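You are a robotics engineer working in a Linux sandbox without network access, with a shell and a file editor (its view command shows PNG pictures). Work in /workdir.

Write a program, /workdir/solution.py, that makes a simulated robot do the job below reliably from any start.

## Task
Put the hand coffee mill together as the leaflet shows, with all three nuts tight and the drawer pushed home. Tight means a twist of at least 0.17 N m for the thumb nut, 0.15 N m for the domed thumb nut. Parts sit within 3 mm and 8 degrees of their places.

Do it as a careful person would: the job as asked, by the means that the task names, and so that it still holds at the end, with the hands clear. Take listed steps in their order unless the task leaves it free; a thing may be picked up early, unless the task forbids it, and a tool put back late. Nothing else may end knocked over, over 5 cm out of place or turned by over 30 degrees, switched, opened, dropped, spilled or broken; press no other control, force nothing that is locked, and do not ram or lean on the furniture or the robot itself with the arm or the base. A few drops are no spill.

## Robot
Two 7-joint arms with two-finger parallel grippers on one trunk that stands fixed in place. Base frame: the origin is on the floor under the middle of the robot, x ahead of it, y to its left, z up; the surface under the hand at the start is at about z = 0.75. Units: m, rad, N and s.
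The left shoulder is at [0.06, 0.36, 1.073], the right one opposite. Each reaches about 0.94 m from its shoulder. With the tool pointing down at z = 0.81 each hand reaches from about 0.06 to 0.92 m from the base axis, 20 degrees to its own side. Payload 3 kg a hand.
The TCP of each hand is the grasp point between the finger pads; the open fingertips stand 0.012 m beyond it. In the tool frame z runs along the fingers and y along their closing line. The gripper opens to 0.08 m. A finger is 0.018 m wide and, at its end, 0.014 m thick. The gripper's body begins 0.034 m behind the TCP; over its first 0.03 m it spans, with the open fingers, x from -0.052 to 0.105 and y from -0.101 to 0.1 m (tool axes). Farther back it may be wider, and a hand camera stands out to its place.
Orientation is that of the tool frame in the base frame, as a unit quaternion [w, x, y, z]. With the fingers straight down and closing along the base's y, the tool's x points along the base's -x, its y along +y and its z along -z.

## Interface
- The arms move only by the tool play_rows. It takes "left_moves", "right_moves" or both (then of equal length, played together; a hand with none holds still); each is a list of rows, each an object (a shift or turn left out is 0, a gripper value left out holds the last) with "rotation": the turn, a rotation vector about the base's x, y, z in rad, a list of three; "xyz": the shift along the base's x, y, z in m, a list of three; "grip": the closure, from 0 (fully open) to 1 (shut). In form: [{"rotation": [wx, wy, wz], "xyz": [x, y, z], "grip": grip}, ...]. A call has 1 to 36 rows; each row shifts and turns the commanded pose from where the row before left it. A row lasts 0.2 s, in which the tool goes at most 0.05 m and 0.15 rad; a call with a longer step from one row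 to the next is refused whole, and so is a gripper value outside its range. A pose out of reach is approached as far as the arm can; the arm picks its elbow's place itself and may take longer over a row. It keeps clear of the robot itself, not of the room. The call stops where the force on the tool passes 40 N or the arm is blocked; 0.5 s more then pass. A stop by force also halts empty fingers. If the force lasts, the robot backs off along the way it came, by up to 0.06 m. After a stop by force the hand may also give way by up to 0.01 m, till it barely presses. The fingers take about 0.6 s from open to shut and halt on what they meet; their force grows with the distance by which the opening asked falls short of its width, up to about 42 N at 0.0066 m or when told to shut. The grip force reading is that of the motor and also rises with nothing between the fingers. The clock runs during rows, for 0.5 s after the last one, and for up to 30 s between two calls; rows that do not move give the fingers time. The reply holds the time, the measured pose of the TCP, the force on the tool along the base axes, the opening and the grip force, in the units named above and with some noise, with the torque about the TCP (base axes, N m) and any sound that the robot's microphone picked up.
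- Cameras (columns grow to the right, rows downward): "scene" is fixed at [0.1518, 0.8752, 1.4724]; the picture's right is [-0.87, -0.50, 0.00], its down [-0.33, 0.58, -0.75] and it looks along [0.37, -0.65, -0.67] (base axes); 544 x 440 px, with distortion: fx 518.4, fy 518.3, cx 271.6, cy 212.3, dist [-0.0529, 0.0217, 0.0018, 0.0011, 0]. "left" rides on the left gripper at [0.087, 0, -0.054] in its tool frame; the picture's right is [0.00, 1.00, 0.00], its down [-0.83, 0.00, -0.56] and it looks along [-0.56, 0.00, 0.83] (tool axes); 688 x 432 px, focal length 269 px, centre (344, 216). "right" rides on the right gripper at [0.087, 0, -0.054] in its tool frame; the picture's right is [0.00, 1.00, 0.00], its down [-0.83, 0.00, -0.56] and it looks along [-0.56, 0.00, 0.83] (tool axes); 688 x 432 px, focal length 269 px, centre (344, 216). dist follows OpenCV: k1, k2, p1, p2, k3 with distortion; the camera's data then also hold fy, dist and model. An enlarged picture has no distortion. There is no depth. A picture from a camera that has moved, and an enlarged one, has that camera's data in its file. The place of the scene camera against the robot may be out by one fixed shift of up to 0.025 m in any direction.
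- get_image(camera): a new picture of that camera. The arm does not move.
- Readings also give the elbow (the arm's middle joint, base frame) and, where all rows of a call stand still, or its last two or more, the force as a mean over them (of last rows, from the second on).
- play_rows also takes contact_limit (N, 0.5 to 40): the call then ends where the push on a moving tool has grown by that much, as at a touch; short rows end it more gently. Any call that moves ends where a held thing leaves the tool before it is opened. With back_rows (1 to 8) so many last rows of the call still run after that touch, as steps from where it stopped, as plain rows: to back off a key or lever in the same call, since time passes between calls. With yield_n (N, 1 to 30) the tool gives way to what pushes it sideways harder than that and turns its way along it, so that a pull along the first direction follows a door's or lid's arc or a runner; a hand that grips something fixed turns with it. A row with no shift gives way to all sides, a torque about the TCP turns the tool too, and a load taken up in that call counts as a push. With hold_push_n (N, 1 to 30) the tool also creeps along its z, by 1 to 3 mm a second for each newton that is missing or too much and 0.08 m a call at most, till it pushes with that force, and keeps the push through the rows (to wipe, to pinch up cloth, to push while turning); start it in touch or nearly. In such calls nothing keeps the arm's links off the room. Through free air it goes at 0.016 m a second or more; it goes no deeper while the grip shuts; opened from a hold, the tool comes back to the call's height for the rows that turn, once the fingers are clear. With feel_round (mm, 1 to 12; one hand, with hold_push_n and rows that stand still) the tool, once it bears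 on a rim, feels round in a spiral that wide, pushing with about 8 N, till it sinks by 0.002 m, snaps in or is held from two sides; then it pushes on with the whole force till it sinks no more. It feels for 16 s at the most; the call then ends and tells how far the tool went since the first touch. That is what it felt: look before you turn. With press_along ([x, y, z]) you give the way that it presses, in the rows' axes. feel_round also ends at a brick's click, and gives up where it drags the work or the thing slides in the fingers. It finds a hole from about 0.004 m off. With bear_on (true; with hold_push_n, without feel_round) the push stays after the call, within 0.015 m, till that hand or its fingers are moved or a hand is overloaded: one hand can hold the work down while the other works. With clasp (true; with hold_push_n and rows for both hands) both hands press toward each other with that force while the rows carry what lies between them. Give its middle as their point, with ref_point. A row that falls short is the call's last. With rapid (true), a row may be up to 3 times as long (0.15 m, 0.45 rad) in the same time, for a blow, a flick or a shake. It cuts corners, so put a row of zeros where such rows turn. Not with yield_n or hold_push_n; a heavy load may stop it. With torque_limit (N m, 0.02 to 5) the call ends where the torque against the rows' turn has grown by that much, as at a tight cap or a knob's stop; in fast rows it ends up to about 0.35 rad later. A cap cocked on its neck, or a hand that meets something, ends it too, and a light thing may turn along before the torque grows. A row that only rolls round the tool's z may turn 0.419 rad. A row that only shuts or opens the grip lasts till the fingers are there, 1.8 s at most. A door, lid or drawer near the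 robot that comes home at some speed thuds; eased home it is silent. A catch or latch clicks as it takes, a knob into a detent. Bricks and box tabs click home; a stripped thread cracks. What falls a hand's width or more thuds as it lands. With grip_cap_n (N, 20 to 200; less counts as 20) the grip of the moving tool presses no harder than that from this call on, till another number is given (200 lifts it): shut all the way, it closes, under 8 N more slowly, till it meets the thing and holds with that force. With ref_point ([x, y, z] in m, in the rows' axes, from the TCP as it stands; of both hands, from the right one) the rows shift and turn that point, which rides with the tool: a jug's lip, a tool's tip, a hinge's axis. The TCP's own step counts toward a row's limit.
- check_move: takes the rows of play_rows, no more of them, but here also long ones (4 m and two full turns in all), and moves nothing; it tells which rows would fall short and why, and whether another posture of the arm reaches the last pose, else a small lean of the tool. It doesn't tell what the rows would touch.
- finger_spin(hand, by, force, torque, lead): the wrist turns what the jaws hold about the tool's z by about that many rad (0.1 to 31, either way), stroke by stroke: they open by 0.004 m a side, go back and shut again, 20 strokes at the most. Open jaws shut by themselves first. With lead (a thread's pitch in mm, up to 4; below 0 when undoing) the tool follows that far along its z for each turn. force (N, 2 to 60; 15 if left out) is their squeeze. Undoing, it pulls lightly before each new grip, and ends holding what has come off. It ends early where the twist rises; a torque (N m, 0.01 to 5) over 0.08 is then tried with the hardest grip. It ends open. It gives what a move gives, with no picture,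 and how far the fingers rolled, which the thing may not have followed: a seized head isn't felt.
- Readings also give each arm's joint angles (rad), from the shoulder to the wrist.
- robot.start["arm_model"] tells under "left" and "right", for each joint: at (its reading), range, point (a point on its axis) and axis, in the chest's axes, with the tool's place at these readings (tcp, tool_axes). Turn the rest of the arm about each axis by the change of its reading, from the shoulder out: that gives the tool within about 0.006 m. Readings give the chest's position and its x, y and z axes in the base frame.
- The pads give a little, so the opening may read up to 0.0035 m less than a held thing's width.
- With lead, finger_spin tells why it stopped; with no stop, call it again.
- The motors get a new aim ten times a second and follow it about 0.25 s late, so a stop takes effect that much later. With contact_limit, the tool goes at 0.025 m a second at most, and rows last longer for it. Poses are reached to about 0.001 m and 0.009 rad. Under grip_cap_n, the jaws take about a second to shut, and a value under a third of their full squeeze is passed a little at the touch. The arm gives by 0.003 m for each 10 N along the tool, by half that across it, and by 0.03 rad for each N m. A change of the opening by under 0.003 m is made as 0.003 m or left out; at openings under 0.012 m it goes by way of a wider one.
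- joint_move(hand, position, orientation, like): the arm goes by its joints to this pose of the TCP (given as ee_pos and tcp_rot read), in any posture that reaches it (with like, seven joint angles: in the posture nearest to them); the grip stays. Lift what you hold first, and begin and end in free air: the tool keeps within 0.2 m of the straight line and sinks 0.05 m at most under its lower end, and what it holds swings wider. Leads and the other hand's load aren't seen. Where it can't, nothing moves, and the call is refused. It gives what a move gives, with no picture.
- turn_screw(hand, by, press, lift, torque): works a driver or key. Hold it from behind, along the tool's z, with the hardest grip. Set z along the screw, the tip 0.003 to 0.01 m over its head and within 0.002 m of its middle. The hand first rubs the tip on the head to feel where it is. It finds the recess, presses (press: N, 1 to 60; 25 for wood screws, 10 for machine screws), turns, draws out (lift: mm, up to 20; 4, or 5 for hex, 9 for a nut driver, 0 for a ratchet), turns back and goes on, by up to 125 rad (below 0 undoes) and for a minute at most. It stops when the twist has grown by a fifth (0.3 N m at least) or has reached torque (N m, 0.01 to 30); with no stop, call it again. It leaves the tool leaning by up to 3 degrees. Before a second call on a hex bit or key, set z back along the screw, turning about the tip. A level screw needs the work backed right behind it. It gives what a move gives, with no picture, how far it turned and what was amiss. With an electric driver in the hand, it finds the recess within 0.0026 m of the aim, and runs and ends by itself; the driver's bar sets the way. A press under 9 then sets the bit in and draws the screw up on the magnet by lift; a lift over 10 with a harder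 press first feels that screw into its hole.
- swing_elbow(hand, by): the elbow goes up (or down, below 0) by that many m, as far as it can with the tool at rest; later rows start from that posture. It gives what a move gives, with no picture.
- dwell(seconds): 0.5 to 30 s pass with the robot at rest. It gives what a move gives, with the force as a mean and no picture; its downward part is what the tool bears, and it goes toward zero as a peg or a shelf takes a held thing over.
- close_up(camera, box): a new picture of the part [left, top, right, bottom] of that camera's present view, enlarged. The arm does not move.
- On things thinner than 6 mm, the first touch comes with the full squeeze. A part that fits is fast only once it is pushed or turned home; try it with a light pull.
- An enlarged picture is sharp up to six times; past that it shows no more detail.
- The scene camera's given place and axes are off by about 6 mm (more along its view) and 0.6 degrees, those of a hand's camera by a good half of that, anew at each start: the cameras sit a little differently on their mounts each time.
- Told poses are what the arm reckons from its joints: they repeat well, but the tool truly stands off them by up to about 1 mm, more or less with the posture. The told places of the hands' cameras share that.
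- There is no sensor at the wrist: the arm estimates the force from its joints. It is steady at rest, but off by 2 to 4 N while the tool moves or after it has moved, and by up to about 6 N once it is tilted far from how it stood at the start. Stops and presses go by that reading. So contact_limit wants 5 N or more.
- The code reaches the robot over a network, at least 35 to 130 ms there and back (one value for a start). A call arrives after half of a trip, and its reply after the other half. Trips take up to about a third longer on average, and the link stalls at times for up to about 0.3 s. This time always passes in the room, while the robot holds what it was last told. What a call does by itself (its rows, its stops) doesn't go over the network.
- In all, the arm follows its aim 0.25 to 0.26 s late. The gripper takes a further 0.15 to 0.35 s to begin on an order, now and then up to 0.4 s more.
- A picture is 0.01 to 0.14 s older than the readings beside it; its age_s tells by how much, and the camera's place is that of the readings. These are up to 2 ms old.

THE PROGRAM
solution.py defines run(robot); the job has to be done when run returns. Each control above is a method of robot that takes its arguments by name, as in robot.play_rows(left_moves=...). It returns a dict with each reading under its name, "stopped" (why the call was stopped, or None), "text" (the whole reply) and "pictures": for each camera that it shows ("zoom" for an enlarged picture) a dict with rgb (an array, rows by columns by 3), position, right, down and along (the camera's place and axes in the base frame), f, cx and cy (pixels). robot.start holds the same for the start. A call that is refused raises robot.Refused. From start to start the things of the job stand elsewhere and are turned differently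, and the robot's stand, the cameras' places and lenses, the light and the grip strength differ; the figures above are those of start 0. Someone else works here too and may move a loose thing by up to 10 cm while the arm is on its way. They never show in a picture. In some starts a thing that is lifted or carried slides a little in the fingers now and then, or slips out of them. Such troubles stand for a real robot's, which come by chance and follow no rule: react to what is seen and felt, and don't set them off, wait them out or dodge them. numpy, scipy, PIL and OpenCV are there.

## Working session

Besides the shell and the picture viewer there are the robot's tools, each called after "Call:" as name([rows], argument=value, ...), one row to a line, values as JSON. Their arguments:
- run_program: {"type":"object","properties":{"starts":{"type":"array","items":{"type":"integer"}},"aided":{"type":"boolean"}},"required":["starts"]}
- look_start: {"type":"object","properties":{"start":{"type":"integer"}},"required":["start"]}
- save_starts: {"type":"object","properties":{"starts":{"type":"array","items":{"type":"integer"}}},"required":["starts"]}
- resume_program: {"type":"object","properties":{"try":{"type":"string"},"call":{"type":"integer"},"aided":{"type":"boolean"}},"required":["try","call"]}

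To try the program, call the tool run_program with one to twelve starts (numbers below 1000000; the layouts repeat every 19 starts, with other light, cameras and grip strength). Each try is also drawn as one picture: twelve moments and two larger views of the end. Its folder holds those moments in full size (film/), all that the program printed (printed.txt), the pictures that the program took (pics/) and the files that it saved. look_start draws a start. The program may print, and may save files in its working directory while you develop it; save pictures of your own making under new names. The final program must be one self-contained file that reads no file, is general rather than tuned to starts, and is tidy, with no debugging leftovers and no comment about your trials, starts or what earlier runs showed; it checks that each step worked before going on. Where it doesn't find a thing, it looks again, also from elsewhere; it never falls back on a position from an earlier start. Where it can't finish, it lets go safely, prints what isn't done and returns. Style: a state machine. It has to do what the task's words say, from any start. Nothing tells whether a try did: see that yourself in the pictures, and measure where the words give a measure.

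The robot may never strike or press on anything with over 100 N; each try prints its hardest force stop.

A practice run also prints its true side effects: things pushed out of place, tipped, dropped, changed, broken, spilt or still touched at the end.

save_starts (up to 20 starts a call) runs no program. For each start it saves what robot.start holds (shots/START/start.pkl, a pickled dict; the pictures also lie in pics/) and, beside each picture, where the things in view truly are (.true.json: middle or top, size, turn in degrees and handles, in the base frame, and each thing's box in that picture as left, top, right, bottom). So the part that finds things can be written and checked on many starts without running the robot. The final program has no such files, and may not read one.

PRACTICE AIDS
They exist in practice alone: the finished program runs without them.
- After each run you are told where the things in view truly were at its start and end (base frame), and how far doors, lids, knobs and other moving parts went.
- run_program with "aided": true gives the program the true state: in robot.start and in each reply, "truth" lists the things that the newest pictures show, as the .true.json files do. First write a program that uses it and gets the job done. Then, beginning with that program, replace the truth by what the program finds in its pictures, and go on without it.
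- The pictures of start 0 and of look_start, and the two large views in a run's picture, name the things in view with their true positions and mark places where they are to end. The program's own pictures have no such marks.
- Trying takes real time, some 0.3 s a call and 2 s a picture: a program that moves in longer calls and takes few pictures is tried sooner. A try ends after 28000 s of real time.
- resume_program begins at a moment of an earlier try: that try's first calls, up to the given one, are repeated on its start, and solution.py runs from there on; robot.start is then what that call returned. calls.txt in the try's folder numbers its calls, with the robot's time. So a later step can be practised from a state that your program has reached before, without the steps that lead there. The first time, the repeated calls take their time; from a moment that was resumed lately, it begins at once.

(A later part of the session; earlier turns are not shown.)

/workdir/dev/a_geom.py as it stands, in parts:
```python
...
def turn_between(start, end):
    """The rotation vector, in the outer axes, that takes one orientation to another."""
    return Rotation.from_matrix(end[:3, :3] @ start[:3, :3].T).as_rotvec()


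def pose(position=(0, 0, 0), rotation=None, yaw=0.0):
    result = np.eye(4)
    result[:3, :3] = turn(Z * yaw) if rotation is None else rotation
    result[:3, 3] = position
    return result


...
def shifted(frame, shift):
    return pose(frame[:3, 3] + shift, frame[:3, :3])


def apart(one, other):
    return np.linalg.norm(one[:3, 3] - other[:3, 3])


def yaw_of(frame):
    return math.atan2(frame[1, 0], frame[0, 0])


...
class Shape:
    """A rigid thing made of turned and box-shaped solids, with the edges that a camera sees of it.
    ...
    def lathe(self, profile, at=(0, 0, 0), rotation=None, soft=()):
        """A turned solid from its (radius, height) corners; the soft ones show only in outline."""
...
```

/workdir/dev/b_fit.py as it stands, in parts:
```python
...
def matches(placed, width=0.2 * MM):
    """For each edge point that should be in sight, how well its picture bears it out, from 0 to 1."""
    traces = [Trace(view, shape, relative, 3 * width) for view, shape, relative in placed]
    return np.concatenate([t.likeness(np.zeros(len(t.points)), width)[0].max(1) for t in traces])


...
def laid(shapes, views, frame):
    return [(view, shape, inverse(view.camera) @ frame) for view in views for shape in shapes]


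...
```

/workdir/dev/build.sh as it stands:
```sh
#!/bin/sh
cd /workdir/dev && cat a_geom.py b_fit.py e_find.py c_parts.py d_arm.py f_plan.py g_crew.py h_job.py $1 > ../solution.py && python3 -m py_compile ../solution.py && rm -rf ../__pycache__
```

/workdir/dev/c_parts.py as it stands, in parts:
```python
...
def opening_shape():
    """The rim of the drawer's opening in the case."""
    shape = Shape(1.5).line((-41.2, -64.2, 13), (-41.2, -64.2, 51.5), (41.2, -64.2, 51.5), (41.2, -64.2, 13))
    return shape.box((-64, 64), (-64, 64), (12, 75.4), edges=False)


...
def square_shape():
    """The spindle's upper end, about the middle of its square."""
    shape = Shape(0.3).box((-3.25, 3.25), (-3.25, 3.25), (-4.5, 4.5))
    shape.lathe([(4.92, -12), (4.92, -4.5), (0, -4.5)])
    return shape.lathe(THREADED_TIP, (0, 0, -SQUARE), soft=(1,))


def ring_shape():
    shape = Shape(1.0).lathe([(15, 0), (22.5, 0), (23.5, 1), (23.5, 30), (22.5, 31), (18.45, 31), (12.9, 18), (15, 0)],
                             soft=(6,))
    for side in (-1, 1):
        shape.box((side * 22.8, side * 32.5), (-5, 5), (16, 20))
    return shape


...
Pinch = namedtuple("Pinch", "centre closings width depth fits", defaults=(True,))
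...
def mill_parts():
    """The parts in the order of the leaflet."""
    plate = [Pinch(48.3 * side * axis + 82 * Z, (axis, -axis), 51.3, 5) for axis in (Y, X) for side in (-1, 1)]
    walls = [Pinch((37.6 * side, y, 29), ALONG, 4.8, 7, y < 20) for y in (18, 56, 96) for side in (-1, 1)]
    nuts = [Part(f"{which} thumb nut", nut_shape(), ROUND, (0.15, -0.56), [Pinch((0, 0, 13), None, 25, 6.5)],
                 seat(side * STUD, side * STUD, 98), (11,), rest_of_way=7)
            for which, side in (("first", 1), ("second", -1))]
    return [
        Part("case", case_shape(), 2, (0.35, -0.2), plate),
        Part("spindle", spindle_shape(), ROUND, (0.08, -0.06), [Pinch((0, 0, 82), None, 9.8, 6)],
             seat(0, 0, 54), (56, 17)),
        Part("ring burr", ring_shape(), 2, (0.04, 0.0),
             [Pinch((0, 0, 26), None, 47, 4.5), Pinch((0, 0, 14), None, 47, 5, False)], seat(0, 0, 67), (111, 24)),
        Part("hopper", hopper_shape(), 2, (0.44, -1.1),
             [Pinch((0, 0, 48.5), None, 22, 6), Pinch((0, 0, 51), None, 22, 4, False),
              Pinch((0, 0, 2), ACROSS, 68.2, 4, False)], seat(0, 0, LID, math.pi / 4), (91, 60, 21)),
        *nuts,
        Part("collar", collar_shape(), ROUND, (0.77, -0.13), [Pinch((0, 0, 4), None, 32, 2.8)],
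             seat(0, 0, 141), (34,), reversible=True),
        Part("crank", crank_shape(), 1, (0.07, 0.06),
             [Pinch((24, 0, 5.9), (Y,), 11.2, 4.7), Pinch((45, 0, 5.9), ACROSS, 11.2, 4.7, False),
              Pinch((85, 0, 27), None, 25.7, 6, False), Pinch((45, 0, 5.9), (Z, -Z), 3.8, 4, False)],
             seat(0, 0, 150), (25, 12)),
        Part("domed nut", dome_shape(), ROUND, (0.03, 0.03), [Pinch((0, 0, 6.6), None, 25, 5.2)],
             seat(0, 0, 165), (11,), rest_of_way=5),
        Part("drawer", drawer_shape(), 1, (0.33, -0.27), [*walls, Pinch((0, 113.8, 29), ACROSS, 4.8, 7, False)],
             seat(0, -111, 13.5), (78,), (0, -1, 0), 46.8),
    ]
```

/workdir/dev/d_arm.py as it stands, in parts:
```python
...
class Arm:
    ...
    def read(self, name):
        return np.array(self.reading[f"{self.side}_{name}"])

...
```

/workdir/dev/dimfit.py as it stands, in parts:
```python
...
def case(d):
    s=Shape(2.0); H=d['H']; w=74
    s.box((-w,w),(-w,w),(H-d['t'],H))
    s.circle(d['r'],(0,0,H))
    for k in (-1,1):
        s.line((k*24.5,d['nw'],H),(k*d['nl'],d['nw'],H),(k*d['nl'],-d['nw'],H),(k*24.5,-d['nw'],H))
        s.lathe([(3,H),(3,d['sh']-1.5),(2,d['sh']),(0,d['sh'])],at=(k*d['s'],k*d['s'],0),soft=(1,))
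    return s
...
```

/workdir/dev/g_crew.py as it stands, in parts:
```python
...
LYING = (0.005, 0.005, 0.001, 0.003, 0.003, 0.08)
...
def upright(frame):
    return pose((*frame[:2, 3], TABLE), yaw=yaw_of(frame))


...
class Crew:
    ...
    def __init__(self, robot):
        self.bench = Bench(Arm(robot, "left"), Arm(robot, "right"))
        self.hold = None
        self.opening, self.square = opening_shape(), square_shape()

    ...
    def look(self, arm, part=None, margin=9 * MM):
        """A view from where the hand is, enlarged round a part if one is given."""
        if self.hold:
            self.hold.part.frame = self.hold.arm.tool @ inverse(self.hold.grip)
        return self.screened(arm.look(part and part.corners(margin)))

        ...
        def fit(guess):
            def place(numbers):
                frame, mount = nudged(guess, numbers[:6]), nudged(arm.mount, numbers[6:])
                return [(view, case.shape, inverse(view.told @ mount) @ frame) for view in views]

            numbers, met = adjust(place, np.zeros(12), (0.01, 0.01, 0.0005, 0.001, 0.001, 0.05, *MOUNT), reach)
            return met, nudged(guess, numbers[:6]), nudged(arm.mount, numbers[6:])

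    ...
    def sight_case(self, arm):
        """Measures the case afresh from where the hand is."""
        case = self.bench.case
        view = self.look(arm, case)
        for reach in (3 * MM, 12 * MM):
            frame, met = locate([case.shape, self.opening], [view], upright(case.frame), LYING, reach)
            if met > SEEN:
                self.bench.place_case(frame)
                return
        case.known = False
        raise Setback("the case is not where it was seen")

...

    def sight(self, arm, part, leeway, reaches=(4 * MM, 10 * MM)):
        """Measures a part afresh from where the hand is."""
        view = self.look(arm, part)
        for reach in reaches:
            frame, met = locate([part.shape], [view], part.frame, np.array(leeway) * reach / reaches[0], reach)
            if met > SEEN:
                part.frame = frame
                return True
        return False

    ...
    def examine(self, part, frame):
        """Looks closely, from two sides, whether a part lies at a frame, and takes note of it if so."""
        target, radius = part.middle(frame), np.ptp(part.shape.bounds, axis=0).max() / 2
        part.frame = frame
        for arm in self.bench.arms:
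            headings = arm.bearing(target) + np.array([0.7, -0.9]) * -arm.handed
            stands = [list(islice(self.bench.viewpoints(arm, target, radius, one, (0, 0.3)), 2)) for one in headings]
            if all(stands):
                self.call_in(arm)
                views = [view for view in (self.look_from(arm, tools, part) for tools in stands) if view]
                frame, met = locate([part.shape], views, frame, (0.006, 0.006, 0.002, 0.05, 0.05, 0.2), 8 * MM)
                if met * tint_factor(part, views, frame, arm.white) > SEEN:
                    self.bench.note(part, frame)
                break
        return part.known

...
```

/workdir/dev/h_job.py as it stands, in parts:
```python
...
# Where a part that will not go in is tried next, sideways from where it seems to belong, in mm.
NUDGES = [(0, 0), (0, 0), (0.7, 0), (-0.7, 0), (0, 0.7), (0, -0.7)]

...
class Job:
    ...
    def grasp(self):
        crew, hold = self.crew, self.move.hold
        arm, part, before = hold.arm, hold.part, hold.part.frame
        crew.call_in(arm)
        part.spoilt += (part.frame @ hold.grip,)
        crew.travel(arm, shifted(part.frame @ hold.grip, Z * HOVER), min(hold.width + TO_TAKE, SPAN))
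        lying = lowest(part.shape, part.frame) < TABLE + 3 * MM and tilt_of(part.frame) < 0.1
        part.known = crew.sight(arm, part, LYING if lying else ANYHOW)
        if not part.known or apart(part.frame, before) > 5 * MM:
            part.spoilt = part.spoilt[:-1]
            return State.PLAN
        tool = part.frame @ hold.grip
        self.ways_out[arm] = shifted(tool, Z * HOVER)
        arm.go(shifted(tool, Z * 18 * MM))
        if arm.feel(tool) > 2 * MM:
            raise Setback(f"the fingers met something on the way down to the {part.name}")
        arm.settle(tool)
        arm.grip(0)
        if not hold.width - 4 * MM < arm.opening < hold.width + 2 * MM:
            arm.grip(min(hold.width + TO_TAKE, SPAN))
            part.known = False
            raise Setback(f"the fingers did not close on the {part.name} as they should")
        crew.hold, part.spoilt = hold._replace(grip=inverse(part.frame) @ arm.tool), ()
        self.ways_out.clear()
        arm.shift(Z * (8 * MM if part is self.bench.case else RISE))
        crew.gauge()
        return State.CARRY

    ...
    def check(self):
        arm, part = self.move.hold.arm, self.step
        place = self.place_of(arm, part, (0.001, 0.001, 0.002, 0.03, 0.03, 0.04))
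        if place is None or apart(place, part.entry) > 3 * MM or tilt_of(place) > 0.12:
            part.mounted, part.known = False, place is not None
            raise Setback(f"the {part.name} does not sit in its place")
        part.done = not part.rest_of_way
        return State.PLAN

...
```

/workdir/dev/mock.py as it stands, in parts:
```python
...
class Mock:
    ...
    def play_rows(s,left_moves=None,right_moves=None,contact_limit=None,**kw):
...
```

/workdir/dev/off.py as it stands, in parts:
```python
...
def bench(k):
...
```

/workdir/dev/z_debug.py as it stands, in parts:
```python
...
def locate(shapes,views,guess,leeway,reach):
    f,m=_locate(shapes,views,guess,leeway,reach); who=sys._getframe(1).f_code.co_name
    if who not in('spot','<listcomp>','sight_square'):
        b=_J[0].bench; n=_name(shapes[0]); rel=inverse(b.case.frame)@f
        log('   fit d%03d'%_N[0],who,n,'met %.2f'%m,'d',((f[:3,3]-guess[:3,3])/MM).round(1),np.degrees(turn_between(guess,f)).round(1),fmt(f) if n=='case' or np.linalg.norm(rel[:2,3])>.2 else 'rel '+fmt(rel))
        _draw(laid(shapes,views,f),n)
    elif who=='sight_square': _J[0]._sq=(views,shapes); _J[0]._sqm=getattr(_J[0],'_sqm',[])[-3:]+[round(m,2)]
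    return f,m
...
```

```bash
cd /workdir; python3 - <<'E'
def sub(p,*pairs):
    s=open(p).read()
    for a,b in pairs:
        assert s.count(a)==1,(p,a,s.count(a))
        s=s.replace(a,b)
    open(p,'w').write(s)
sub('dev/c_parts.py',
('''def ring_shape():
    shape = Shape(1.0).lathe([(15, 0), (22.5, 0), (23.5, 1), (23.5, 30), (22.5, 31), (18.45, 31), (12.9, 18), (15, 0)],
                             soft=(6,))
    for side in (-1, 1):
        shape.box((side * 22.8, side * 32.5), (-5, 5), (16, 20))
    return shape
''','''def ears_shape():
    """The two lugs of the ring burr."""
    return Shape(1.0).box((22.8, 32.5), (-5, 5), (16, 20)).box((-22.8, -32.5), (-5, 5), (16, 20))


def ring_shape():
    return ears_shape().lathe([(15, 0), (22.5, 0), (23.5, 1), (23.5, 30), (22.5, 31), (18.45, 31), (12.9, 18), (15, 0)],
                              soft=(6,))
'''),
('Pinch((0, 0, 26), None, 47, 4.5)','Pinch((0, 0, 26), None, 47, 3.6)'))
sub('dev/g_crew.py',
('self.opening, self.square = opening_shape(), square_shape()','self.opening, self.square, self.ears = opening_shape(), square_shape(), ears_shape()'),
('''        view = self.look(arm, case)
        for reach in (3 * MM, 12 * MM):
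            frame, met = locate([case.shape, self.opening], [view], upright(case.frame), LYING, reach)
''','''        view = self.look(arm, case)
        guess = shifted(upright(case.frame), Z * np.clip(case.frame[2, 3] - TABLE, -1.5 * MM, 1.5 * MM))
        for reach in (3 * MM, 12 * MM):
            frame, met = locate([case.shape, self.opening], [view], guess, LYING, reach)
'''),
('''    def sight(self, arm, part, leeway''','''    def fit(self, part, views, guess, leeway, reach):
        """Locates a part. The lugs alone show how the ring burr is turned, so they are looked for all round."""
        frame, met = locate([part.shape], views, guess, leeway, reach)
        if part is self.bench.ring:
            turns = [frame @ pose(yaw=k * math.pi / 144) for k in range(-3, 141)]
            scores = [(matches(laid([self.ears], views, one), 0.3 * MM) - 0.3).sum() for one in turns]
            if max(scores) > max(*scores[:7], 0) + 10:
                return locate([part.shape], views, turns[np.argmax(scores)], leeway, reach)
        return frame, met

    def sight(self, arm, part, leeway'''),
('frame, met = locate([part.shape], [view], part.frame, np.array(leeway)','frame, met = self.fit(part, [view], part.frame, np.array(leeway)'),
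('frame, met = locate([part.shape], views, frame, (0.006','frame, met = self.fit(part, views, frame, (0.006'))
sub('dev/h_job.py',
('if not part.known or apart(part.frame, before) > 5 * MM:','if not part.known or apart(part.frame, before) > 5 * MM or np.linalg.norm(turn_between(part.frame, before)) > 0.2:'),
('NUDGES = [(0, 0), (0, 0), (0.7, 0), (-0.7, 0), (0, 0.7), (0, -0.7)]','NUDGES = [(0, 0), (0, 0), (0, 0.8), (0, -0.8), (0.8, 0), (-0.8, 0), (0, 1.6), (0, -1.6)]'),
('''        part.done = not part.rest_of_way
''','''        part.frame = self.bench.case.frame @ pose(part.entry[:3, 3], yaw=yaw_of(place))
        part.done = not part.rest_of_way
'''))
sub('dev/z_debug.py',("who=sys._getframe(1).f_code.co_name\n","who=sys._getframe(1).f_code.co_name\n    if who=='fit': who=sys._getframe(2).f_code.co_name\n"))
E
cat dev/mock.py | head -90; cat dev/t9.py
```

```text
exec(open('/workdir/dev/off.py').read())
import traceback
class Mock:
    class Refused(Exception): pass
    def __init__(s,k):
        s.start=pickle.load(open(f'/workdir/shots/{k}/start.pkl','rb')); s.r={k:v for k,v in s.start.items() if k!='pictures'}; s.t=0; s.n=0; s.block=0; s.pics=0; s.jm=0; s.se=0
        s.A={n:Arm(s,n) for n in('left','right')}; s.q={n:a.joints for n,a in s.A.items()}; s.o={n:.08 for n in s.A}; s.watch=None
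    def reply(s,**k):
        s.n+=1
        for n,a in s.A.items():
            T=a.links(s.q[n])[0]; x,y,z,w=Rotation.from_matrix(T[:3,:3]).as_quat()
            s.r.update({n+'_ee_pos':T[:3,3],n+'_tcp_rot':[w,x,y,z],n+'_joint angles':s.q[n],n+'_opening':s.o[n]})
        return dict(s.r,stopped=None,**k)
    def play_rows(s,left_moves=None,right_moves=None,contact_limit=None,**kw):
        n='left' if left_moves else 'right'; rows=left_moves or right_moves; a=s.A[n]; T=a.links(s.q[n])[0]; assert 0<len(rows)<=36
        for r in rows:
            d,w=np.array(r.get('xyz',[0,0,0.])),np.array(r.get('rotation',[0,0,0.]))
            if np.linalg.norm(d)>.05 or np.linalg.norm(w)>(.419 if np.linalg.norm(np.cross(w,T[:3,2]))<.02 else .15): raise s.Refused('row too long %s %s'%(d,w))
            T=nudged(T,np.r_[d,w]); s.t+=.2
            for _ in range(4): s.q[n]=np.clip(a._approach(T,s.q[n])[0],*a.limits.T)
            if 'grip' in r:
                o=.08*(1-r['grip']); s.t+=.6
                if o>s.block: s.block=0
                s.o[n]=max(o,s.block)
            if s.watch: s.watch(n,a.links(s.q[n])[0],s.q[n])
        s.t+=.6; return s.reply()
    def joint_move(s,hand,position,orientation,like):
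        s.jm+=1; s.t+=2; q0=s.q[hand]; s.q[hand]=np.array(like)
        for u in np.linspace(0,1,12):
            q=q0+(s.q[hand]-q0)*u
            if s.watch: s.watch(hand,s.A[hand].links(q)[0],q)
        return s.reply()
    def swing_elbow(s,hand,by):
        a=s.A[hand]; T=a.links(s.q[hand])[0]; s.se+=1; s.t+=1.2
        for _ in range(60):
            q=s.q[hand]; t,pv,ax=a.links(q); J=np.vstack([np.cross(ax,t[:3,3]-pv).T,.3*ax.T]); n=np.linalg.svd(J)[2][-1]
            c=[a._approach(T,a._approach(T,q+d*n)[0])[0] for d in(-.06,0,.06)]; c=[x for x in c if a.slack(x)>0] or [q]; s.q[hand]=min(c,key=a.droop)
        return s.reply()
def dry(k,verbose=False):
    B=bench(k); m=Mock(k); j=Job(m); b=j.bench; c=j.crew; near={}
    b.fixed=B.fixed
    for p,q in zip(b.parts,B.parts):
        p.frame,p.known=q.frame,q.known
        if not p.known: p.frame,p.known=pose((.36,.1+.06*b.parts.index(p),TABLE)),True
    def look(arm,points=None): m.pics+=1; return 1
    Arm.look=look; c.screened=lambda v:v
    def cal(arm,views,*a): arm.calibrated=True; assert len(views)>1; near['views '+arm.side]=len(views)
    c.calibrate=cal; c.orient_case=lambda v:0
    def survey(): c.tour((0*X,-.07*X,.07*Y)); cal(b.left,c.circle_case(b.left))
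    c.survey=survey
    c.sight=lambda arm,*a:bool(c.look(arm)); c.sight_case=lambda arm:c.look(arm); c.sight_square=lambda arm:c.look(arm)
    g=j.grasp
    def grasp():
        og=Arm.grip
        def gr(a,o):
            if o==0: m.block=j.move.hold.width
            og(a,o)
        Arm.grip=gr
        try: return g()
        finally: Arm.grip=og
    j.grasp=grasp
    def rd(nut,h,sw):
        a=b.left; t=j.over_nut(nut,h)[0]; a.go(t); q=a.joints; a.play(a.stroke_rows(sw,.025,SCREW_OPENING)); assert np.abs(a.joints-q).max()<.05,'stroke hits a limit'; nut.frame=shifted(nut.frame,-Z*nut.rest_of_way*MM); m.t+=nut.rest_of_way*6.28/sw*4.7
    j.run_down=rd
    def watch(n,T,q):
        a=m.A[n]; o='right' if n=='left' else 'left'; O=m.A[o]; oc=O.cloud(O.links(m.q[o])[0],m.q[o],m.o[o])
        own=j.move.hold.part if j.move else None
        for tag,cl in(('things',b.cloud(own,j.step)),('arm',oc)):
            d=min(room(T,m.o[n],cl,1) if tag=='things' else gap_to_boxes(carry(inverse(T),cl),HULL),a.forearm_room(q,cl))
            if d<(.001 if tag=='things' else .015): key=(tag,j.step.name,S[0],n); (verbose and print('NEAR',key,round(d*1000),fmt(T),round(a.forearm_room(q,cl)*1000))); near[key]=min(near.get(key,99),round(d*1000))
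    m.watch=watch; S=['']
    for st in State:
        if st is not State.END:
            def w(f=getattr(j,st.name.lower()),nm=st.name):
                S[0]=nm
                if verbose: print('%5.0f'%m.t,nm,j.step.name,m.q['left'].round(1))
                try: return f()
                except Setback as e:
                    print('   in',nm,[x.name for x in traceback.extract_tb(e.__traceback__)][1:],fmt(b.left.tool),m.q['left'].round(1)); raise
            setattr(j,st.name.lower(),w)
    t0=time.time(); j.run(); print('== %d: %.0f s, %d calls, %d pics, %d jm, %d se, cpu %.0f'%(k,m.t,m.n,m.pics,m.jm,m.se,time.time()-t0),near,flush=True); return j,m
if __name__=='__main__':
    SETBACKS_A_STEP=2
    for k in map(int,sys.argv[1:]): dry(k,len(sys.argv)==2)
__name__='x'; exec(open('/workdir/dev/mock.py').read())
SETBACKS_A_STEP=1
_r=Bench.route; L=[0]
def route(b,arm,goal,opening,cloud,hold):
    w=_r(b,arm,goal,opening,cloud,hold); anyp=L[0]; L[0]=w is None
    if w is None and anyp:
        start=arm.tool; short=wrap(heading_of(goal)-heading_of(start))
        print('  no route',arm.side,fmt(start),'h%.2f'%heading_of(start),'->',fmt(goal),'h%.2f'%heading_of(goal),arm.joints.round(2),'solve',np.round(arm.solve(goal),2) if arm.solve(goal) is not None else None)
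        for sw in (short,short-math.copysign(2*math.pi,short)):
            P=between(start,goal,sw,.03); q=arm.joints; out=None
            for i,t in enumerate(P):
                for _ in range(7): q,e=arm._approach(t,q)
                if e>.002 or arm.slack(q)<.06: out='fails at %d/%d e %.3f q %s'%(i,len(P),e,q.round(2)); break
            print('     swing %.2f'%sw,out or 'tracks; end %s droop %.2f forearm %.3f'%(q.round(2),arm.droop(q),arm.forearm_room(q,cloud)))
    return w
Bench.route=route
_b=Bench.brake
def brake(b,cloud,avoid=None):
    r=_b(b,cloud,avoid)
    if avoid is not None:
        r0=_b(b,cloud); print('  brake avoid %.2f'%avoid,r and np.round(r[1:],2),r0 and np.round(r0[1:],2),fmt(b.case.frame))
    return r
Bench.brake=brake
for k in map(int,sys.argv[1:]):
    try: dry(k)
    except AssertionError as e: print('ASSERT',k,e)
```

```bash
cd /workdir; dev/build.sh z_debug.py; OMP_NUM_THREADS=1 timeout 200 python3 dev/t9.py 2 6 2>&1 | tail
```

```text
  brake avoid -1.40 [ 3.9  -1.94  0.9 ] [ 3.9  -1.94  0.9 ] [657.0 207.0 750.0] yaw -170.0 tilt 0.00
The mill is put together.
== 2: 840 s, 174 calls, 115 pics, 5 jm, 5 se, cpu 17 {'views left': 4, ('things', 'ring burr', 'SEAT', 'left'): 1, 'views right': 4}
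  brake avoid -2.98 [ 4.57 -1.2   1.05] [ 4.57 -1.2   1.05] [637.0 263.0 750.0] yaw -171.0 tilt 0.00
The mill is put together.
== 6: 770 s, 168 calls, 117 pics, 0 jm, 4 se, cpu 21 {'views left': 4, ('things', 'ring burr', 'SEAT', 'left'): 1}
```

Call:
run_program(starts=[45,46,47,48], aided=true)

```text
start 45: the program ran to its end; ended at 891 s after 522 calls; force stops 0; side effects: none; picture: runs/022_start45/film.png
truly, at the start (base frame, m): mill case middle [0.664, 0.305, 0.802], turned -91.0 degrees; burr spindle middle [0.491, 0.161, 0.808], turned 61.0 degrees; ring burr middle [0.405, 0.332, 0.765], turned 172.0 degrees; hopper middle [0.556, 0.62, 0.777], turned -159.0 degrees; thrust collar middle [0.493, 0.504, 0.754], turned 127.0 degrees; crank middle [0.602, 0.159, 0.769], turned 14.0 degrees; grounds drawer middle [0.536, 0.014, 0.771], turned -82.0 degrees; thumb nut middle [0.698, 0.181, 0.759], turned -101.0 degrees; thumb nut middle [0.533, 0.359, 0.759], turned 137.0 degrees; domed thumb nut middle [0.662, 0.425, 0.76], turned 1.0 degrees; vanilla syrup middle [0.578, -0.115, 0.816], turned -84.0 degrees; mint syrup middle [0.508, -0.19, 0.816], turned -87.0 degrees
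truly, at the end (base frame, m): mill case middle [0.665, 0.301, 0.802], turned -90.0 degrees; burr spindle middle [0.665, 0.3, 0.862], turned 62.0 degrees; ring burr middle [0.665, 0.3, 0.832], turned -90.0 degrees; hopper middle [0.665, 0.3, 0.864], turned 135.0 degrees; thrust collar middle [0.665, 0.3, 0.895], turned 97.0 degrees; crank middle [0.643, 0.259, 0.913], turned -118.0 degrees; grounds drawer middle [0.536, 0.014, 0.771], turned -82.0 degrees; thumb nut middle [0.607, 0.359, 0.85], turned 77.0 degrees; thumb nut middle [0.723, 0.243, 0.85], turned -103.0 degrees; domed thumb nut middle [0.664, 0.299, 0.925], turned 1.0 degrees; syrup stand middle [0.563, -0.38, 0.767], turned -90.0 degrees
domed nut: the right arm finds no way
domed nut: the right arm finds no way
domed nut: the right arm finds no way
domed nut: the right arm finds no way
domed nut: the right arm finds no way
domed nut: the right arm finds no way
Not done: domed nut, drawer.

start 46: the program ran to its end; ended at 959 s after 598 calls; force stops 0; side effects: none; picture: runs/022_start46/film.png
truly, at the start (base frame, m): mill case middle [0.653, 0.28, 0.802], turned -175.0 degrees; burr spindle middle [0.664, 0.585, 0.808], turned 23.0 degrees; ring burr middle [0.4, 0.496, 0.765], turned -156.0 degrees; hopper middle [0.552, 0.527, 0.777], turned 106.0 degrees; thrust collar middle [0.392, 0.213, 0.754], turned -82.0 degrees; crank middle [0.74, 0.078, 0.769], turned -101.0 degrees; grounds drawer middle [0.571, 0.037, 0.771], turned -49.0 degrees; thumb nut middle [0.473, 0.291, 0.759], turned -128.0 degrees; thumb nut middle [0.868, 0.042, 0.759], turned 15.0 degrees; domed thumb nut middle [0.528, 0.368, 0.76], turned -127.0 degrees; mint syrup middle [0.508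, -0.19, 0.816], turned -87.0 degrees; vanilla syrup middle [0.578, -0.115, 0.816], turned -84.0 degrees; cherry syrup middle [0.668, -0.195, 0.816], turned -98.0 degrees
truly, at the end (base frame, m): mill case middle [0.623, 0.247, 0.802], turned -157.0 degrees; burr spindle middle [0.623, 0.247, 0.862], turned 106.0 degrees; ring burr middle [0.623, 0.246, 0.832], turned -156.0 degrees; hopper middle [0.623, 0.247, 0.864], turned 68.0 degrees; thrust collar middle [0.623, 0.247, 0.895], turned -131.0 degrees; crank middle [0.582, 0.23, 0.918], turned -158.0 degrees; grounds drawer middle [0.615, 0.265, 0.783], turned -157.0 degrees; thumb nut middle [0.593, 0.171, 0.85], turned -93.0 degrees; thumb nut middle [0.654, 0.323, 0.85], turned -162.0 degrees; domed thumb nut middle [0.623, 0.247, 0.919], turned -160.0 degrees; syrup stand middle [0.563, -0.38, 0.767], turned -90.0 degrees
ring burr: the fingers did not close on the ring burr as they should
drawer: the case is not where it was seen
The mill is put together.

start 47: the program ran to its end; ended at 426 s after 197 calls; force stops 8, the hardest at 68 N; side effects: none; picture: runs/022_start47/film.png
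truly, at the start (base frame, m): mill case middle [0.723, 0.198, 0.802], turned 180.0 degrees; burr spindle middle [0.481, 0.362, 0.808], turned -2.0 degrees; ring burr middle [0.582, 0.101, 0.765], turned -14.0 degrees; hopper middle [0.735, 0.598, 0.777], turned -10.0 degrees; thrust collar middle [0.685, 0.444, 0.754], turned 11.0 degrees; crank middle [0.741, -0.005, 0.769], turned 42.0 degrees; grounds drawer middle [0.456, -0.057, 0.771], turned -168.0 degrees; thumb nut middle [0.531, 0.238, 0.759], turned 32.0 degrees; thumb nut middle [0.6, -0.035, 0.759], turned -155.0 degrees; domed thumb nut middle [0.72, 0.08, 0.76], turned 45.0 degrees; mint syrup middle [0.558, -0.24, 0.816], turned -87.0 degrees; vanilla syrup middle [0.628, -0.165, 0.816], turned -84.0 degrees
truly, at the end (base frame, m): mill case middle [0.515, 0.361, 0.802], turned -166.0 degrees; burr spindle middle [0.487, 0.386, 0.846], turned 1.0 degrees; ring burr middle [0.585, 0.098, 0.765], turned -13.0 degrees; hopper middle [0.735, 0.598, 0.777], turned -10.0 degrees; thrust collar middle [0.685, 0.444, 0.754], turned 11.0 degrees; crank middle [0.741, -0.005, 0.769], turned 42.0 degrees; grounds drawer middle [0.456, -0.057, 0.771], turned -168.0 degrees; thumb nut middle [0.484, 0.443, 0.759], turned 50.0 degrees; thumb nut middle [0.6, -0.035, 0.759], turned -155.0 degrees; domed thumb nut middle [0.72, 0.08, 0.76], turned 45.0 degrees
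case: the part slipped out of the fingers
spindle: the case is not where it was seen
spindle: the left arm was stopped: stopped in row 5 (left hand): the force on the tool passed its limit at 40 N (the readings are from after the stop); the commanded pose is now the measured one
spindle: the left arm was stopped: stopped in row 2 (left hand): the force on the tool passed its limit at 40 N (the readings are from after the stop); the commanded pose is now the measured one
spindle: the left arm was stopped: stopped in row 3 (left hand): the force on the tool passed its limit at 68 N (the readings are from after the stop); the commanded pose is now the measured one
spindle: the left arm was stopped: stopped in row 3 (left hand): the force on the tool passed its limit at 46 N (the readings are from after the stop); the commanded pose is now the measured one
spindle: the left arm was stopped: stopped in row 3 (left hand): the force on the tool passed its limit at 67 N (the readings are from after the stop); the commanded pose is now the measured one
spindle: the left arm was stopped: stopped in row 3 (left hand): the force on the tool passed its limit at 44 N (the readings are from after the stop); the commanded pose is now the measured one
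spindle: the left arm was stopped: stopped in row 4 (left hand): the force on the tool passed its limit at 40 N (the readings are from after the stop); the commanded pose is now the measured one
Not done: spindle, ring burr, hopper, first thumb nut, second thumb nut, collar, crank, domed nut, drawer.

start 48: the program ran to its end; ended at 1181 s after 736 calls; force stops 0; side effects: none; picture: runs/022_start48/film.png
truly, at the start (base frame, m): mill case middle [0.477, 0.32, 0.802], turned 66.0 degrees; burr spindle middle [0.635, 0.338, 0.808], turned 35.0 degrees; ring burr middle [0.578, 0.495, 0.765], turned 65.0 degrees; hopper middle [0.567, 0.638, 0.777], turned 164.0 degrees; thrust collar middle [0.697, 0.328, 0.754], turned 158.0 degrees; crank middle [0.634, 0.175, 0.769], turned -64.0 degrees; grounds drawer middle [0.532, 0.03, 0.771], turned -81.0 degrees; thumb nut middle [0.406, 0.469, 0.759], turned 98.0 degrees; thumb nut middle [0.418, 0.158, 0.759], turned -83.0 degrees; domed thumb nut middle [0.696, 0.057, 0.76], turned 70.0 degrees; vanilla syrup middle [0.578, -0.115, 0.816], turned -84.0 degrees; mint syrup middle [0.508, -0.19, 0.816], turned -87.0 degrees
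truly, at the end (base frame, m): mill case middle [0.45, 0.319, 0.802], turned 38.0 degrees; burr spindle middle [0.451, 0.32, 0.863], turned 121.0 degrees; ring burr middle [0.451, 0.319, 0.832], turned 37.0 degrees; hopper middle [0.451, 0.32, 0.864], turned 83.0 degrees; thrust collar middle [0.451, 0.32, 0.895], turned 83.0 degrees; crank middle [0.487, 0.347, 0.917], turned 38.0 degrees; grounds drawer middle [0.462, 0.304, 0.783], turned 38.0 degrees; thumb nut middle [0.44, 0.238, 0.85], turned 71.0 degrees; thumb nut middle [0.46, 0.4, 0.85], turned -24.0 degrees; domed thumb nut middle [0.452, 0.32, 0.919], turned 147.0 degrees; syrup stand middle [0.563, -0.38, 0.767], turned -90.0 degrees
collar: the collar does not sit in the fingers as it should
collar: the part slipped out of the fingers
crank: the part slipped out of the fingers
drawer: the drawer does not sit in the fingers as it should
The mill is put together.
```

View /workdir/runs/022_start46/film.png

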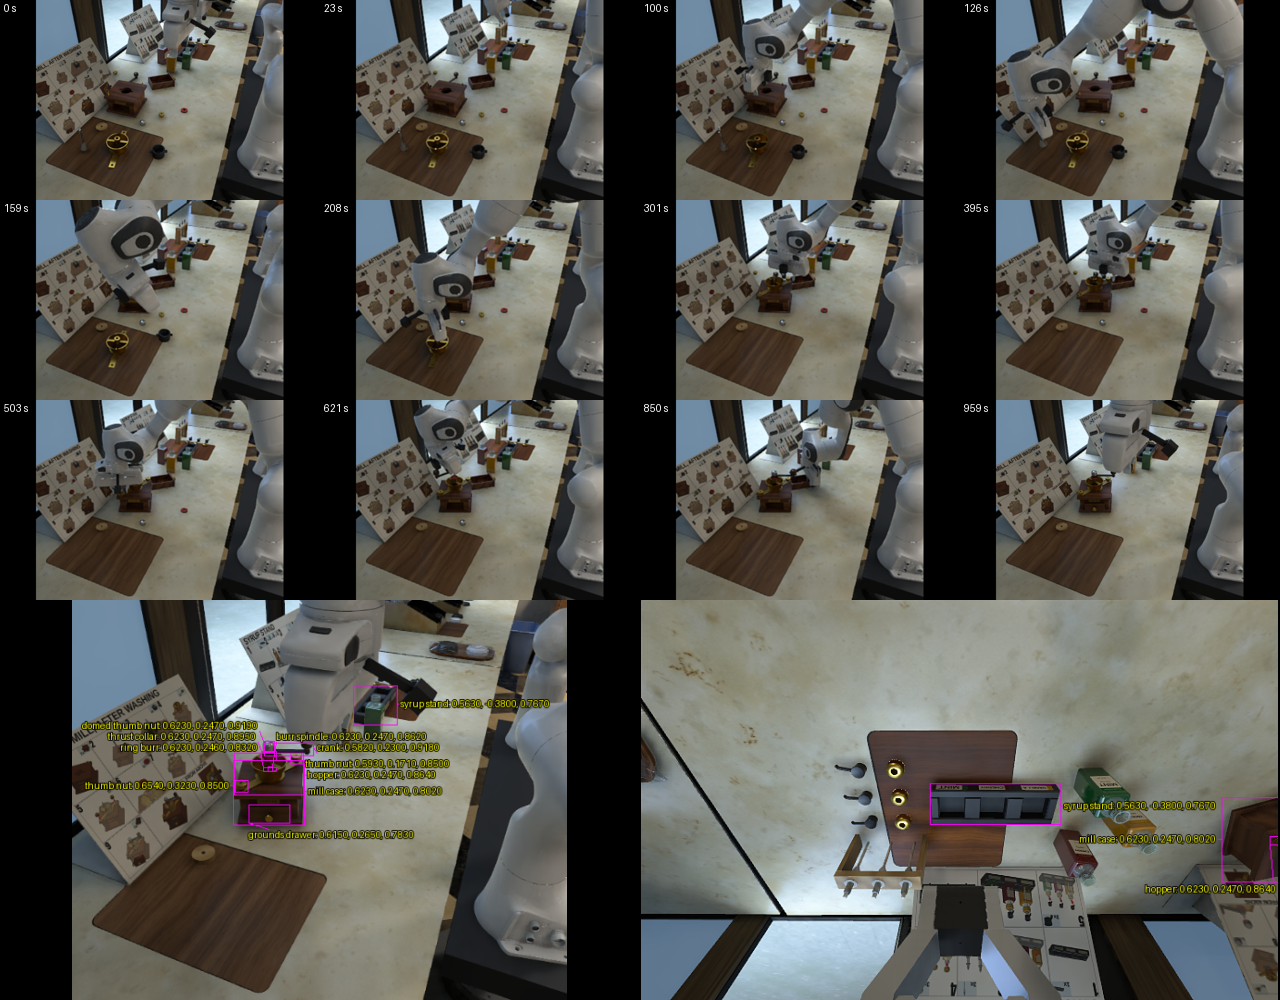

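```bash
cd /workdir; cat > dev/lg.sh <<'E'
#!/bin/sh
# lg.sh dir from to
sed -e 's/ q \[.*//' -e 's/stopped in row.*as much as was asked.*/touch/' -e 's/; the commanded pose.*//' -e 's/ (the readings.*//' -e 's/np.float64//g' -e 's/  */ /g' runs/$1/log.txt | awk -v a=$2 -v b=$3 '$1>=a && $1<=b' | grep -v "call play_rows.*touch" | cut -c1-${4:-150}
E
chmod +x dev/lg.sh; grep -n "TIGHTEN\|SETBACK" runs/022_start46/log.txt | cut -c1-100; dev/lg.sh 022_start46 640 960 | grep -v "sight_case.*met 0.[6-9]"
```

```text
59: 154.2 c100   SETBACK the fingers did not close on the ring burr as they should
126: 258.6 c194 TIGHTEN first thumb nut
170: 445.9 c294 TIGHTEN second thumb nut
252: 653.6 c434 TIGHTEN domed nut
320: 903.0 c572   SETBACK the case is not where it was seen
 641.2 c419 grip 24.0
 642.1 c421 fit d110 sight domed met 0.77 d [0. 0.3 0.1] [-0.4 -0.3 0. ] rel [39.7 -150.1 20.5] y156.9 t0.5
 642.1 c421 CARRY domed nut
 646.9 c422 SEAT domed nut
 646.9 c423 fit d111 sight domed met 0.79 d [0.9 0.1 0.2] [-0.2 0.1 0. ] rel [-0.9 1.3 175.7] y60.1 t0.3
 646.9 c425 square d113 [(0.71), (0.71), (0.71), (0.71)] [-1.0 -0.2 154.7] y-52.3 t0.0
 650.8 c429 feel short 1.8 F [0.1, -1.4, 2.8] side [0.6 0.1 1.8]
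 651.7 c430 grip 34.0
 653.6 c432 CHECK domed nut
 653.6 c434 fit d115 sight domed met 0.73 d [-0.1 -0.1 0.2] [-0.4 -0.1 0. ] rel [-1.5 0.1 166.0] y60.1 t0.7
 653.6 c434 PLAN domed nut
 653.6 c434 TIGHTEN domed nut
 670.3 c440 fit d117 sight domed met 0.70 d [0.8 0.3 0.3] [-0.2 0.5 0. ] rel [-0.9 0.1 165.3] y156.8 t0.5
 672.7 c442 feel short -0.5 F [-0.4, -0.4, 1.0] side [ 0.2 0.4 -0.5]
 686.2 c448 fit d119 sight domed met 0.73 d [ 0.3 -0.3 0.7] [0.3 0.1 0. ] rel [-0.2 0.4 166.0] y156.9 t0.3
 698.7 c454 fit d121 sight domed met 0.74 d [ 0.2 -0.3 -0.6] [0.3 0.1 0. ] rel [-0.1 0.4 165.4] y157.0 t0.3
 712.4 c460 fit d123 sight domed met 0.76 d [ 0.2 -0.2 -0.7] [0.2 0.1 0. ] rel [-0.1 0.3 164.7] y156.9 t0.3
 725.4 c466 fit d125 sight domed met 0.76 d [ 0.1 -0.4 -0.5] [ 0.3 0.1 -0. ] rel [0.1 0.4 164.2] y156.9 t0.3
 739.2 c472 fit d127 sight domed met 0.75 d [ 0.3 -0.1 -0.9] [ 0.2 0.1 -0. ] rel [-0.3 0.2 163.3] y157.0 t0.2
 752.7 c478 fit d129 sight domed met 0.75 d [ 0.4 -0.3 -0.5] [ 0.4 0.1 -0. ] rel [-0.3 0.4 162.9] y156.8 t0.4
 765.9 c484 fit d131 sight domed met 0.75 d [-0.2 -0.3 -0.9] [0.3 0. 0. ] rel [0.3 0.3 161.9] y156.9 t0.3
 779.8 c490 fit d133 sight domed met 0.74 d [ 0.4 -0.1 -0.6] [0.3 0.1 0. ] rel [-0.3 0.3 161.3] y157.0 t0.3
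 793.2 c496 fit d135 sight domed met 0.74 d [ 0.2 -0.1 -0.5] [0.2 0. 0. ] rel [-0.1 0.2 160.8] y156.9 t0.2
 807.3 c502 fit d137 sight domed met 0.74 d [ 0.5 -0.1 -0.5] [0.2 0.2 0. ] rel [-0.4 0.3 160.2] y156.9 t0.2
 822.8 c506 call finger_spin 12.9s the twist at the wrist rose to the torque asked for 0.035
 825.3 c509 fit d138 sight crank met 0.64 d [ 0.1 0.1 -0.1] [ 0.2 -0.1 1.6] rel [-0.1 -0.1 149.9] y77.2 t0.2
 825.3 c511 fit d140 sight domed met 0.74 d [ 0.3 -0.3 0.1] [0.3 0.2 0. ] rel [-0.2 0.4 160.4] y156.9 t0.3
 830.7 c517 fit d142 sight domed met 0.76 d [-0.1 0. -0.2] [ 0. -0.2 -0. ] rel [0.1 -0.1 160.1] y157.0 t0.2
 835.3 c522 fit d143 sight crank met 0.70 d [ 0.1 -0.2 0.5] [ 0.5 -0.5 -0.4] rel [-0.1 0.1 150.3] y-0.4 t0.9
 836.6 c523 PLAN domed nut
 836.6 c523 move left drawer at [537.2 6.6 749.6] y-49.2 t0.1 h-2.4>1.2 lean 0.00>0.00 to [694.7 82.2 750.0] y160.8 t0.0 cpu 1.5
 836.6 c523 GRASP drawer
 846.4 c526 fit d144 sight drawer met 0.75 d [-0.1 0.2 -0.3] [-0. -0. -0.] [537.1 6.8 749.3] y-49.2 t0.0
 849.0 c528 feel short -0.2 F [0.7, -2.8, 1.4] side [-0.4 0.2 -0.3]
 852.4 c532 grip 4.6
 853.4 c534 fit d145 sight drawer met 0.75 d [ 0.8 -0.2 -0. ] [ 0.2 -0.1 0.4] [537.0 6.3 769.5] y-49.0 t0.1
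 853.4 c534 CARRY drawer
 860.9 c535 SET_DOWN drawer
 860.9 c536 fit d146 sight drawer met 0.67 d [ 0.7 -0.9 0. ] [0.5 0.5 0. ] rel [-2.6 180.6 14.1] y-42.2 t0.5
 864.4 c540 feel short -0.1 F [1.0, -1.6, 1.1] side [ 0.2 -0.3 -0.1]
 865.9 c541 grip 13.5
 867.0 c543 fit d147 sight drawer met 0.75 d [-0.1 -0.3 -0.4] [ 0. 0.1 -0. ] rel [-1.8 179.5 0.3] y-42.2 t0.1
 867.0 c543 PLAN drawer
 867.0 c543 move left drawer at [694.4 81.9 749.6] y160.8 t0.1 h-1.9>-1.2 lean -0.50>-0.50 fit cpu 0.1
 867.0 c543 GRASP drawer
 875.2 c545 call swing_elbow 1.3s None 
 875.2 c546 fit d148 sight drawer met 0.68 d [-0.2 0.5 -0.5] [-0.1 -0. -0.2] rel [-1.8 178.9 -0.1] y-42.4 t0.1
 877.6 c548 feel short -0.4 F [-1.1, -0.8, 1.8] side [-0.5 0.3 -0.4]
 881.3 c552 grip 4.6
 882.3 c554 fit d149 sight drawer met 0.70 d [ 0.2 -0.9 0.8] [-0.4 0.2 0.1] rel [-1.2 179.7 20.9] y-42.4 t0.4
 882.3 c554 CARRY drawer
 887.8 c555 SEAT drawer
 887.8 c556 fit d150 sight drawer met 0.68 d [ 0.4 0.1 -0.5] [-0.4 -0.2 0.2] rel [-0.8 -189.7 12.8] y0.0 t0.4
 893.8 c561 feel short 0.6 F [-1.5, -1.4, -0.7] side [0. 0.7 0.2]
 894.9 c562 grip 14.6
 897.2 c564 CHECK drawer
 897.2 c566 fit d153 sight drawer met 0.69 d [-0.8 -1.2 -1.1] [-0. -0.1 0.7] rel [0.7 -110.9 12.5] y0.4 t0.2
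 897.2 c566 PLAN drawer
 897.2 c566 PUSH drawer
 898.8 c569 fit d155 sight drawer met 0.85 d [-0.5 0. -0.9] [-0.1 -0. -0.1] rel [0.4 -111.2 12.6] y0.4 t0.1
 902.0 c570 feel short 1.3 F [-2.1, 2.2, 0.3] side [-0.8 1.1 -0.3]
 903.0 c572 fit d156 sight_case case met 0.05 d [-0.1 -0. -0. ] [ 0. -0. 0.1] [623.5 246.1 749.4] y-156.5 t0.0
 903.0 c572 fit d157 sight_case case met 0.05 d [-0.1 -0. -0. ] [ 0. -0. 0.1] [623.5 246.1 749.4] y-156.5 t0.0
 903.0 c572 SETBACK the case is not where it was seen
 903.0 c572 RECOVER drawer
 904.0 c573 PLAN drawer
 904.0 c573 FIND drawer
 925.7 c585 spot case 0.31 [622.8 246.4 749.3] y23.1 t0.1 | 0.30 [622.8 246.4 749.3] y113.1 t0.1 | 0.08 [500.0 458.0 750.5] y0.4 t0.1 tint [[0.4, -0.1
 925.7 c585 calib left [ 3.9 -0.69 3.96] [-0.0044 -0.0068 0.002 ] met 0.58 [622.8 246.3 750.0] y23.1 t0.0
 925.7 c585 orient [622.8 246.3 750.0] y-156.9 t0.0 tops [0.58, 0.56] fronts [-3, -14, -5, -15]
 949.4 c593 calib left [ 2.69 -0.37 3.97] [-0.004 -0.0046 0.0016] met 0.65 [623.0 246.3 750.1] y-156.8 t0.0
 949.4 c593 orient [623.0 246.3 750.1] y-156.8 t0.0 tops [0.65, 0.6] fronts [18, -35, -6, -25]
 949.4 c593 PLAN drawer
 949.4 c593 PUSH drawer
 954.4 c596 fit d159 sight drawer met 0.82 d [-0.6 -0.1 -1.2] [-0.1 -0. -0.1] rel [0.6 -64.4 12.3] y-0.1 t0.1
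 955.4 c597 PLAN drawer
 955.4 c597 LEAVE drawer
 959.4 c598 END cpu 93
```

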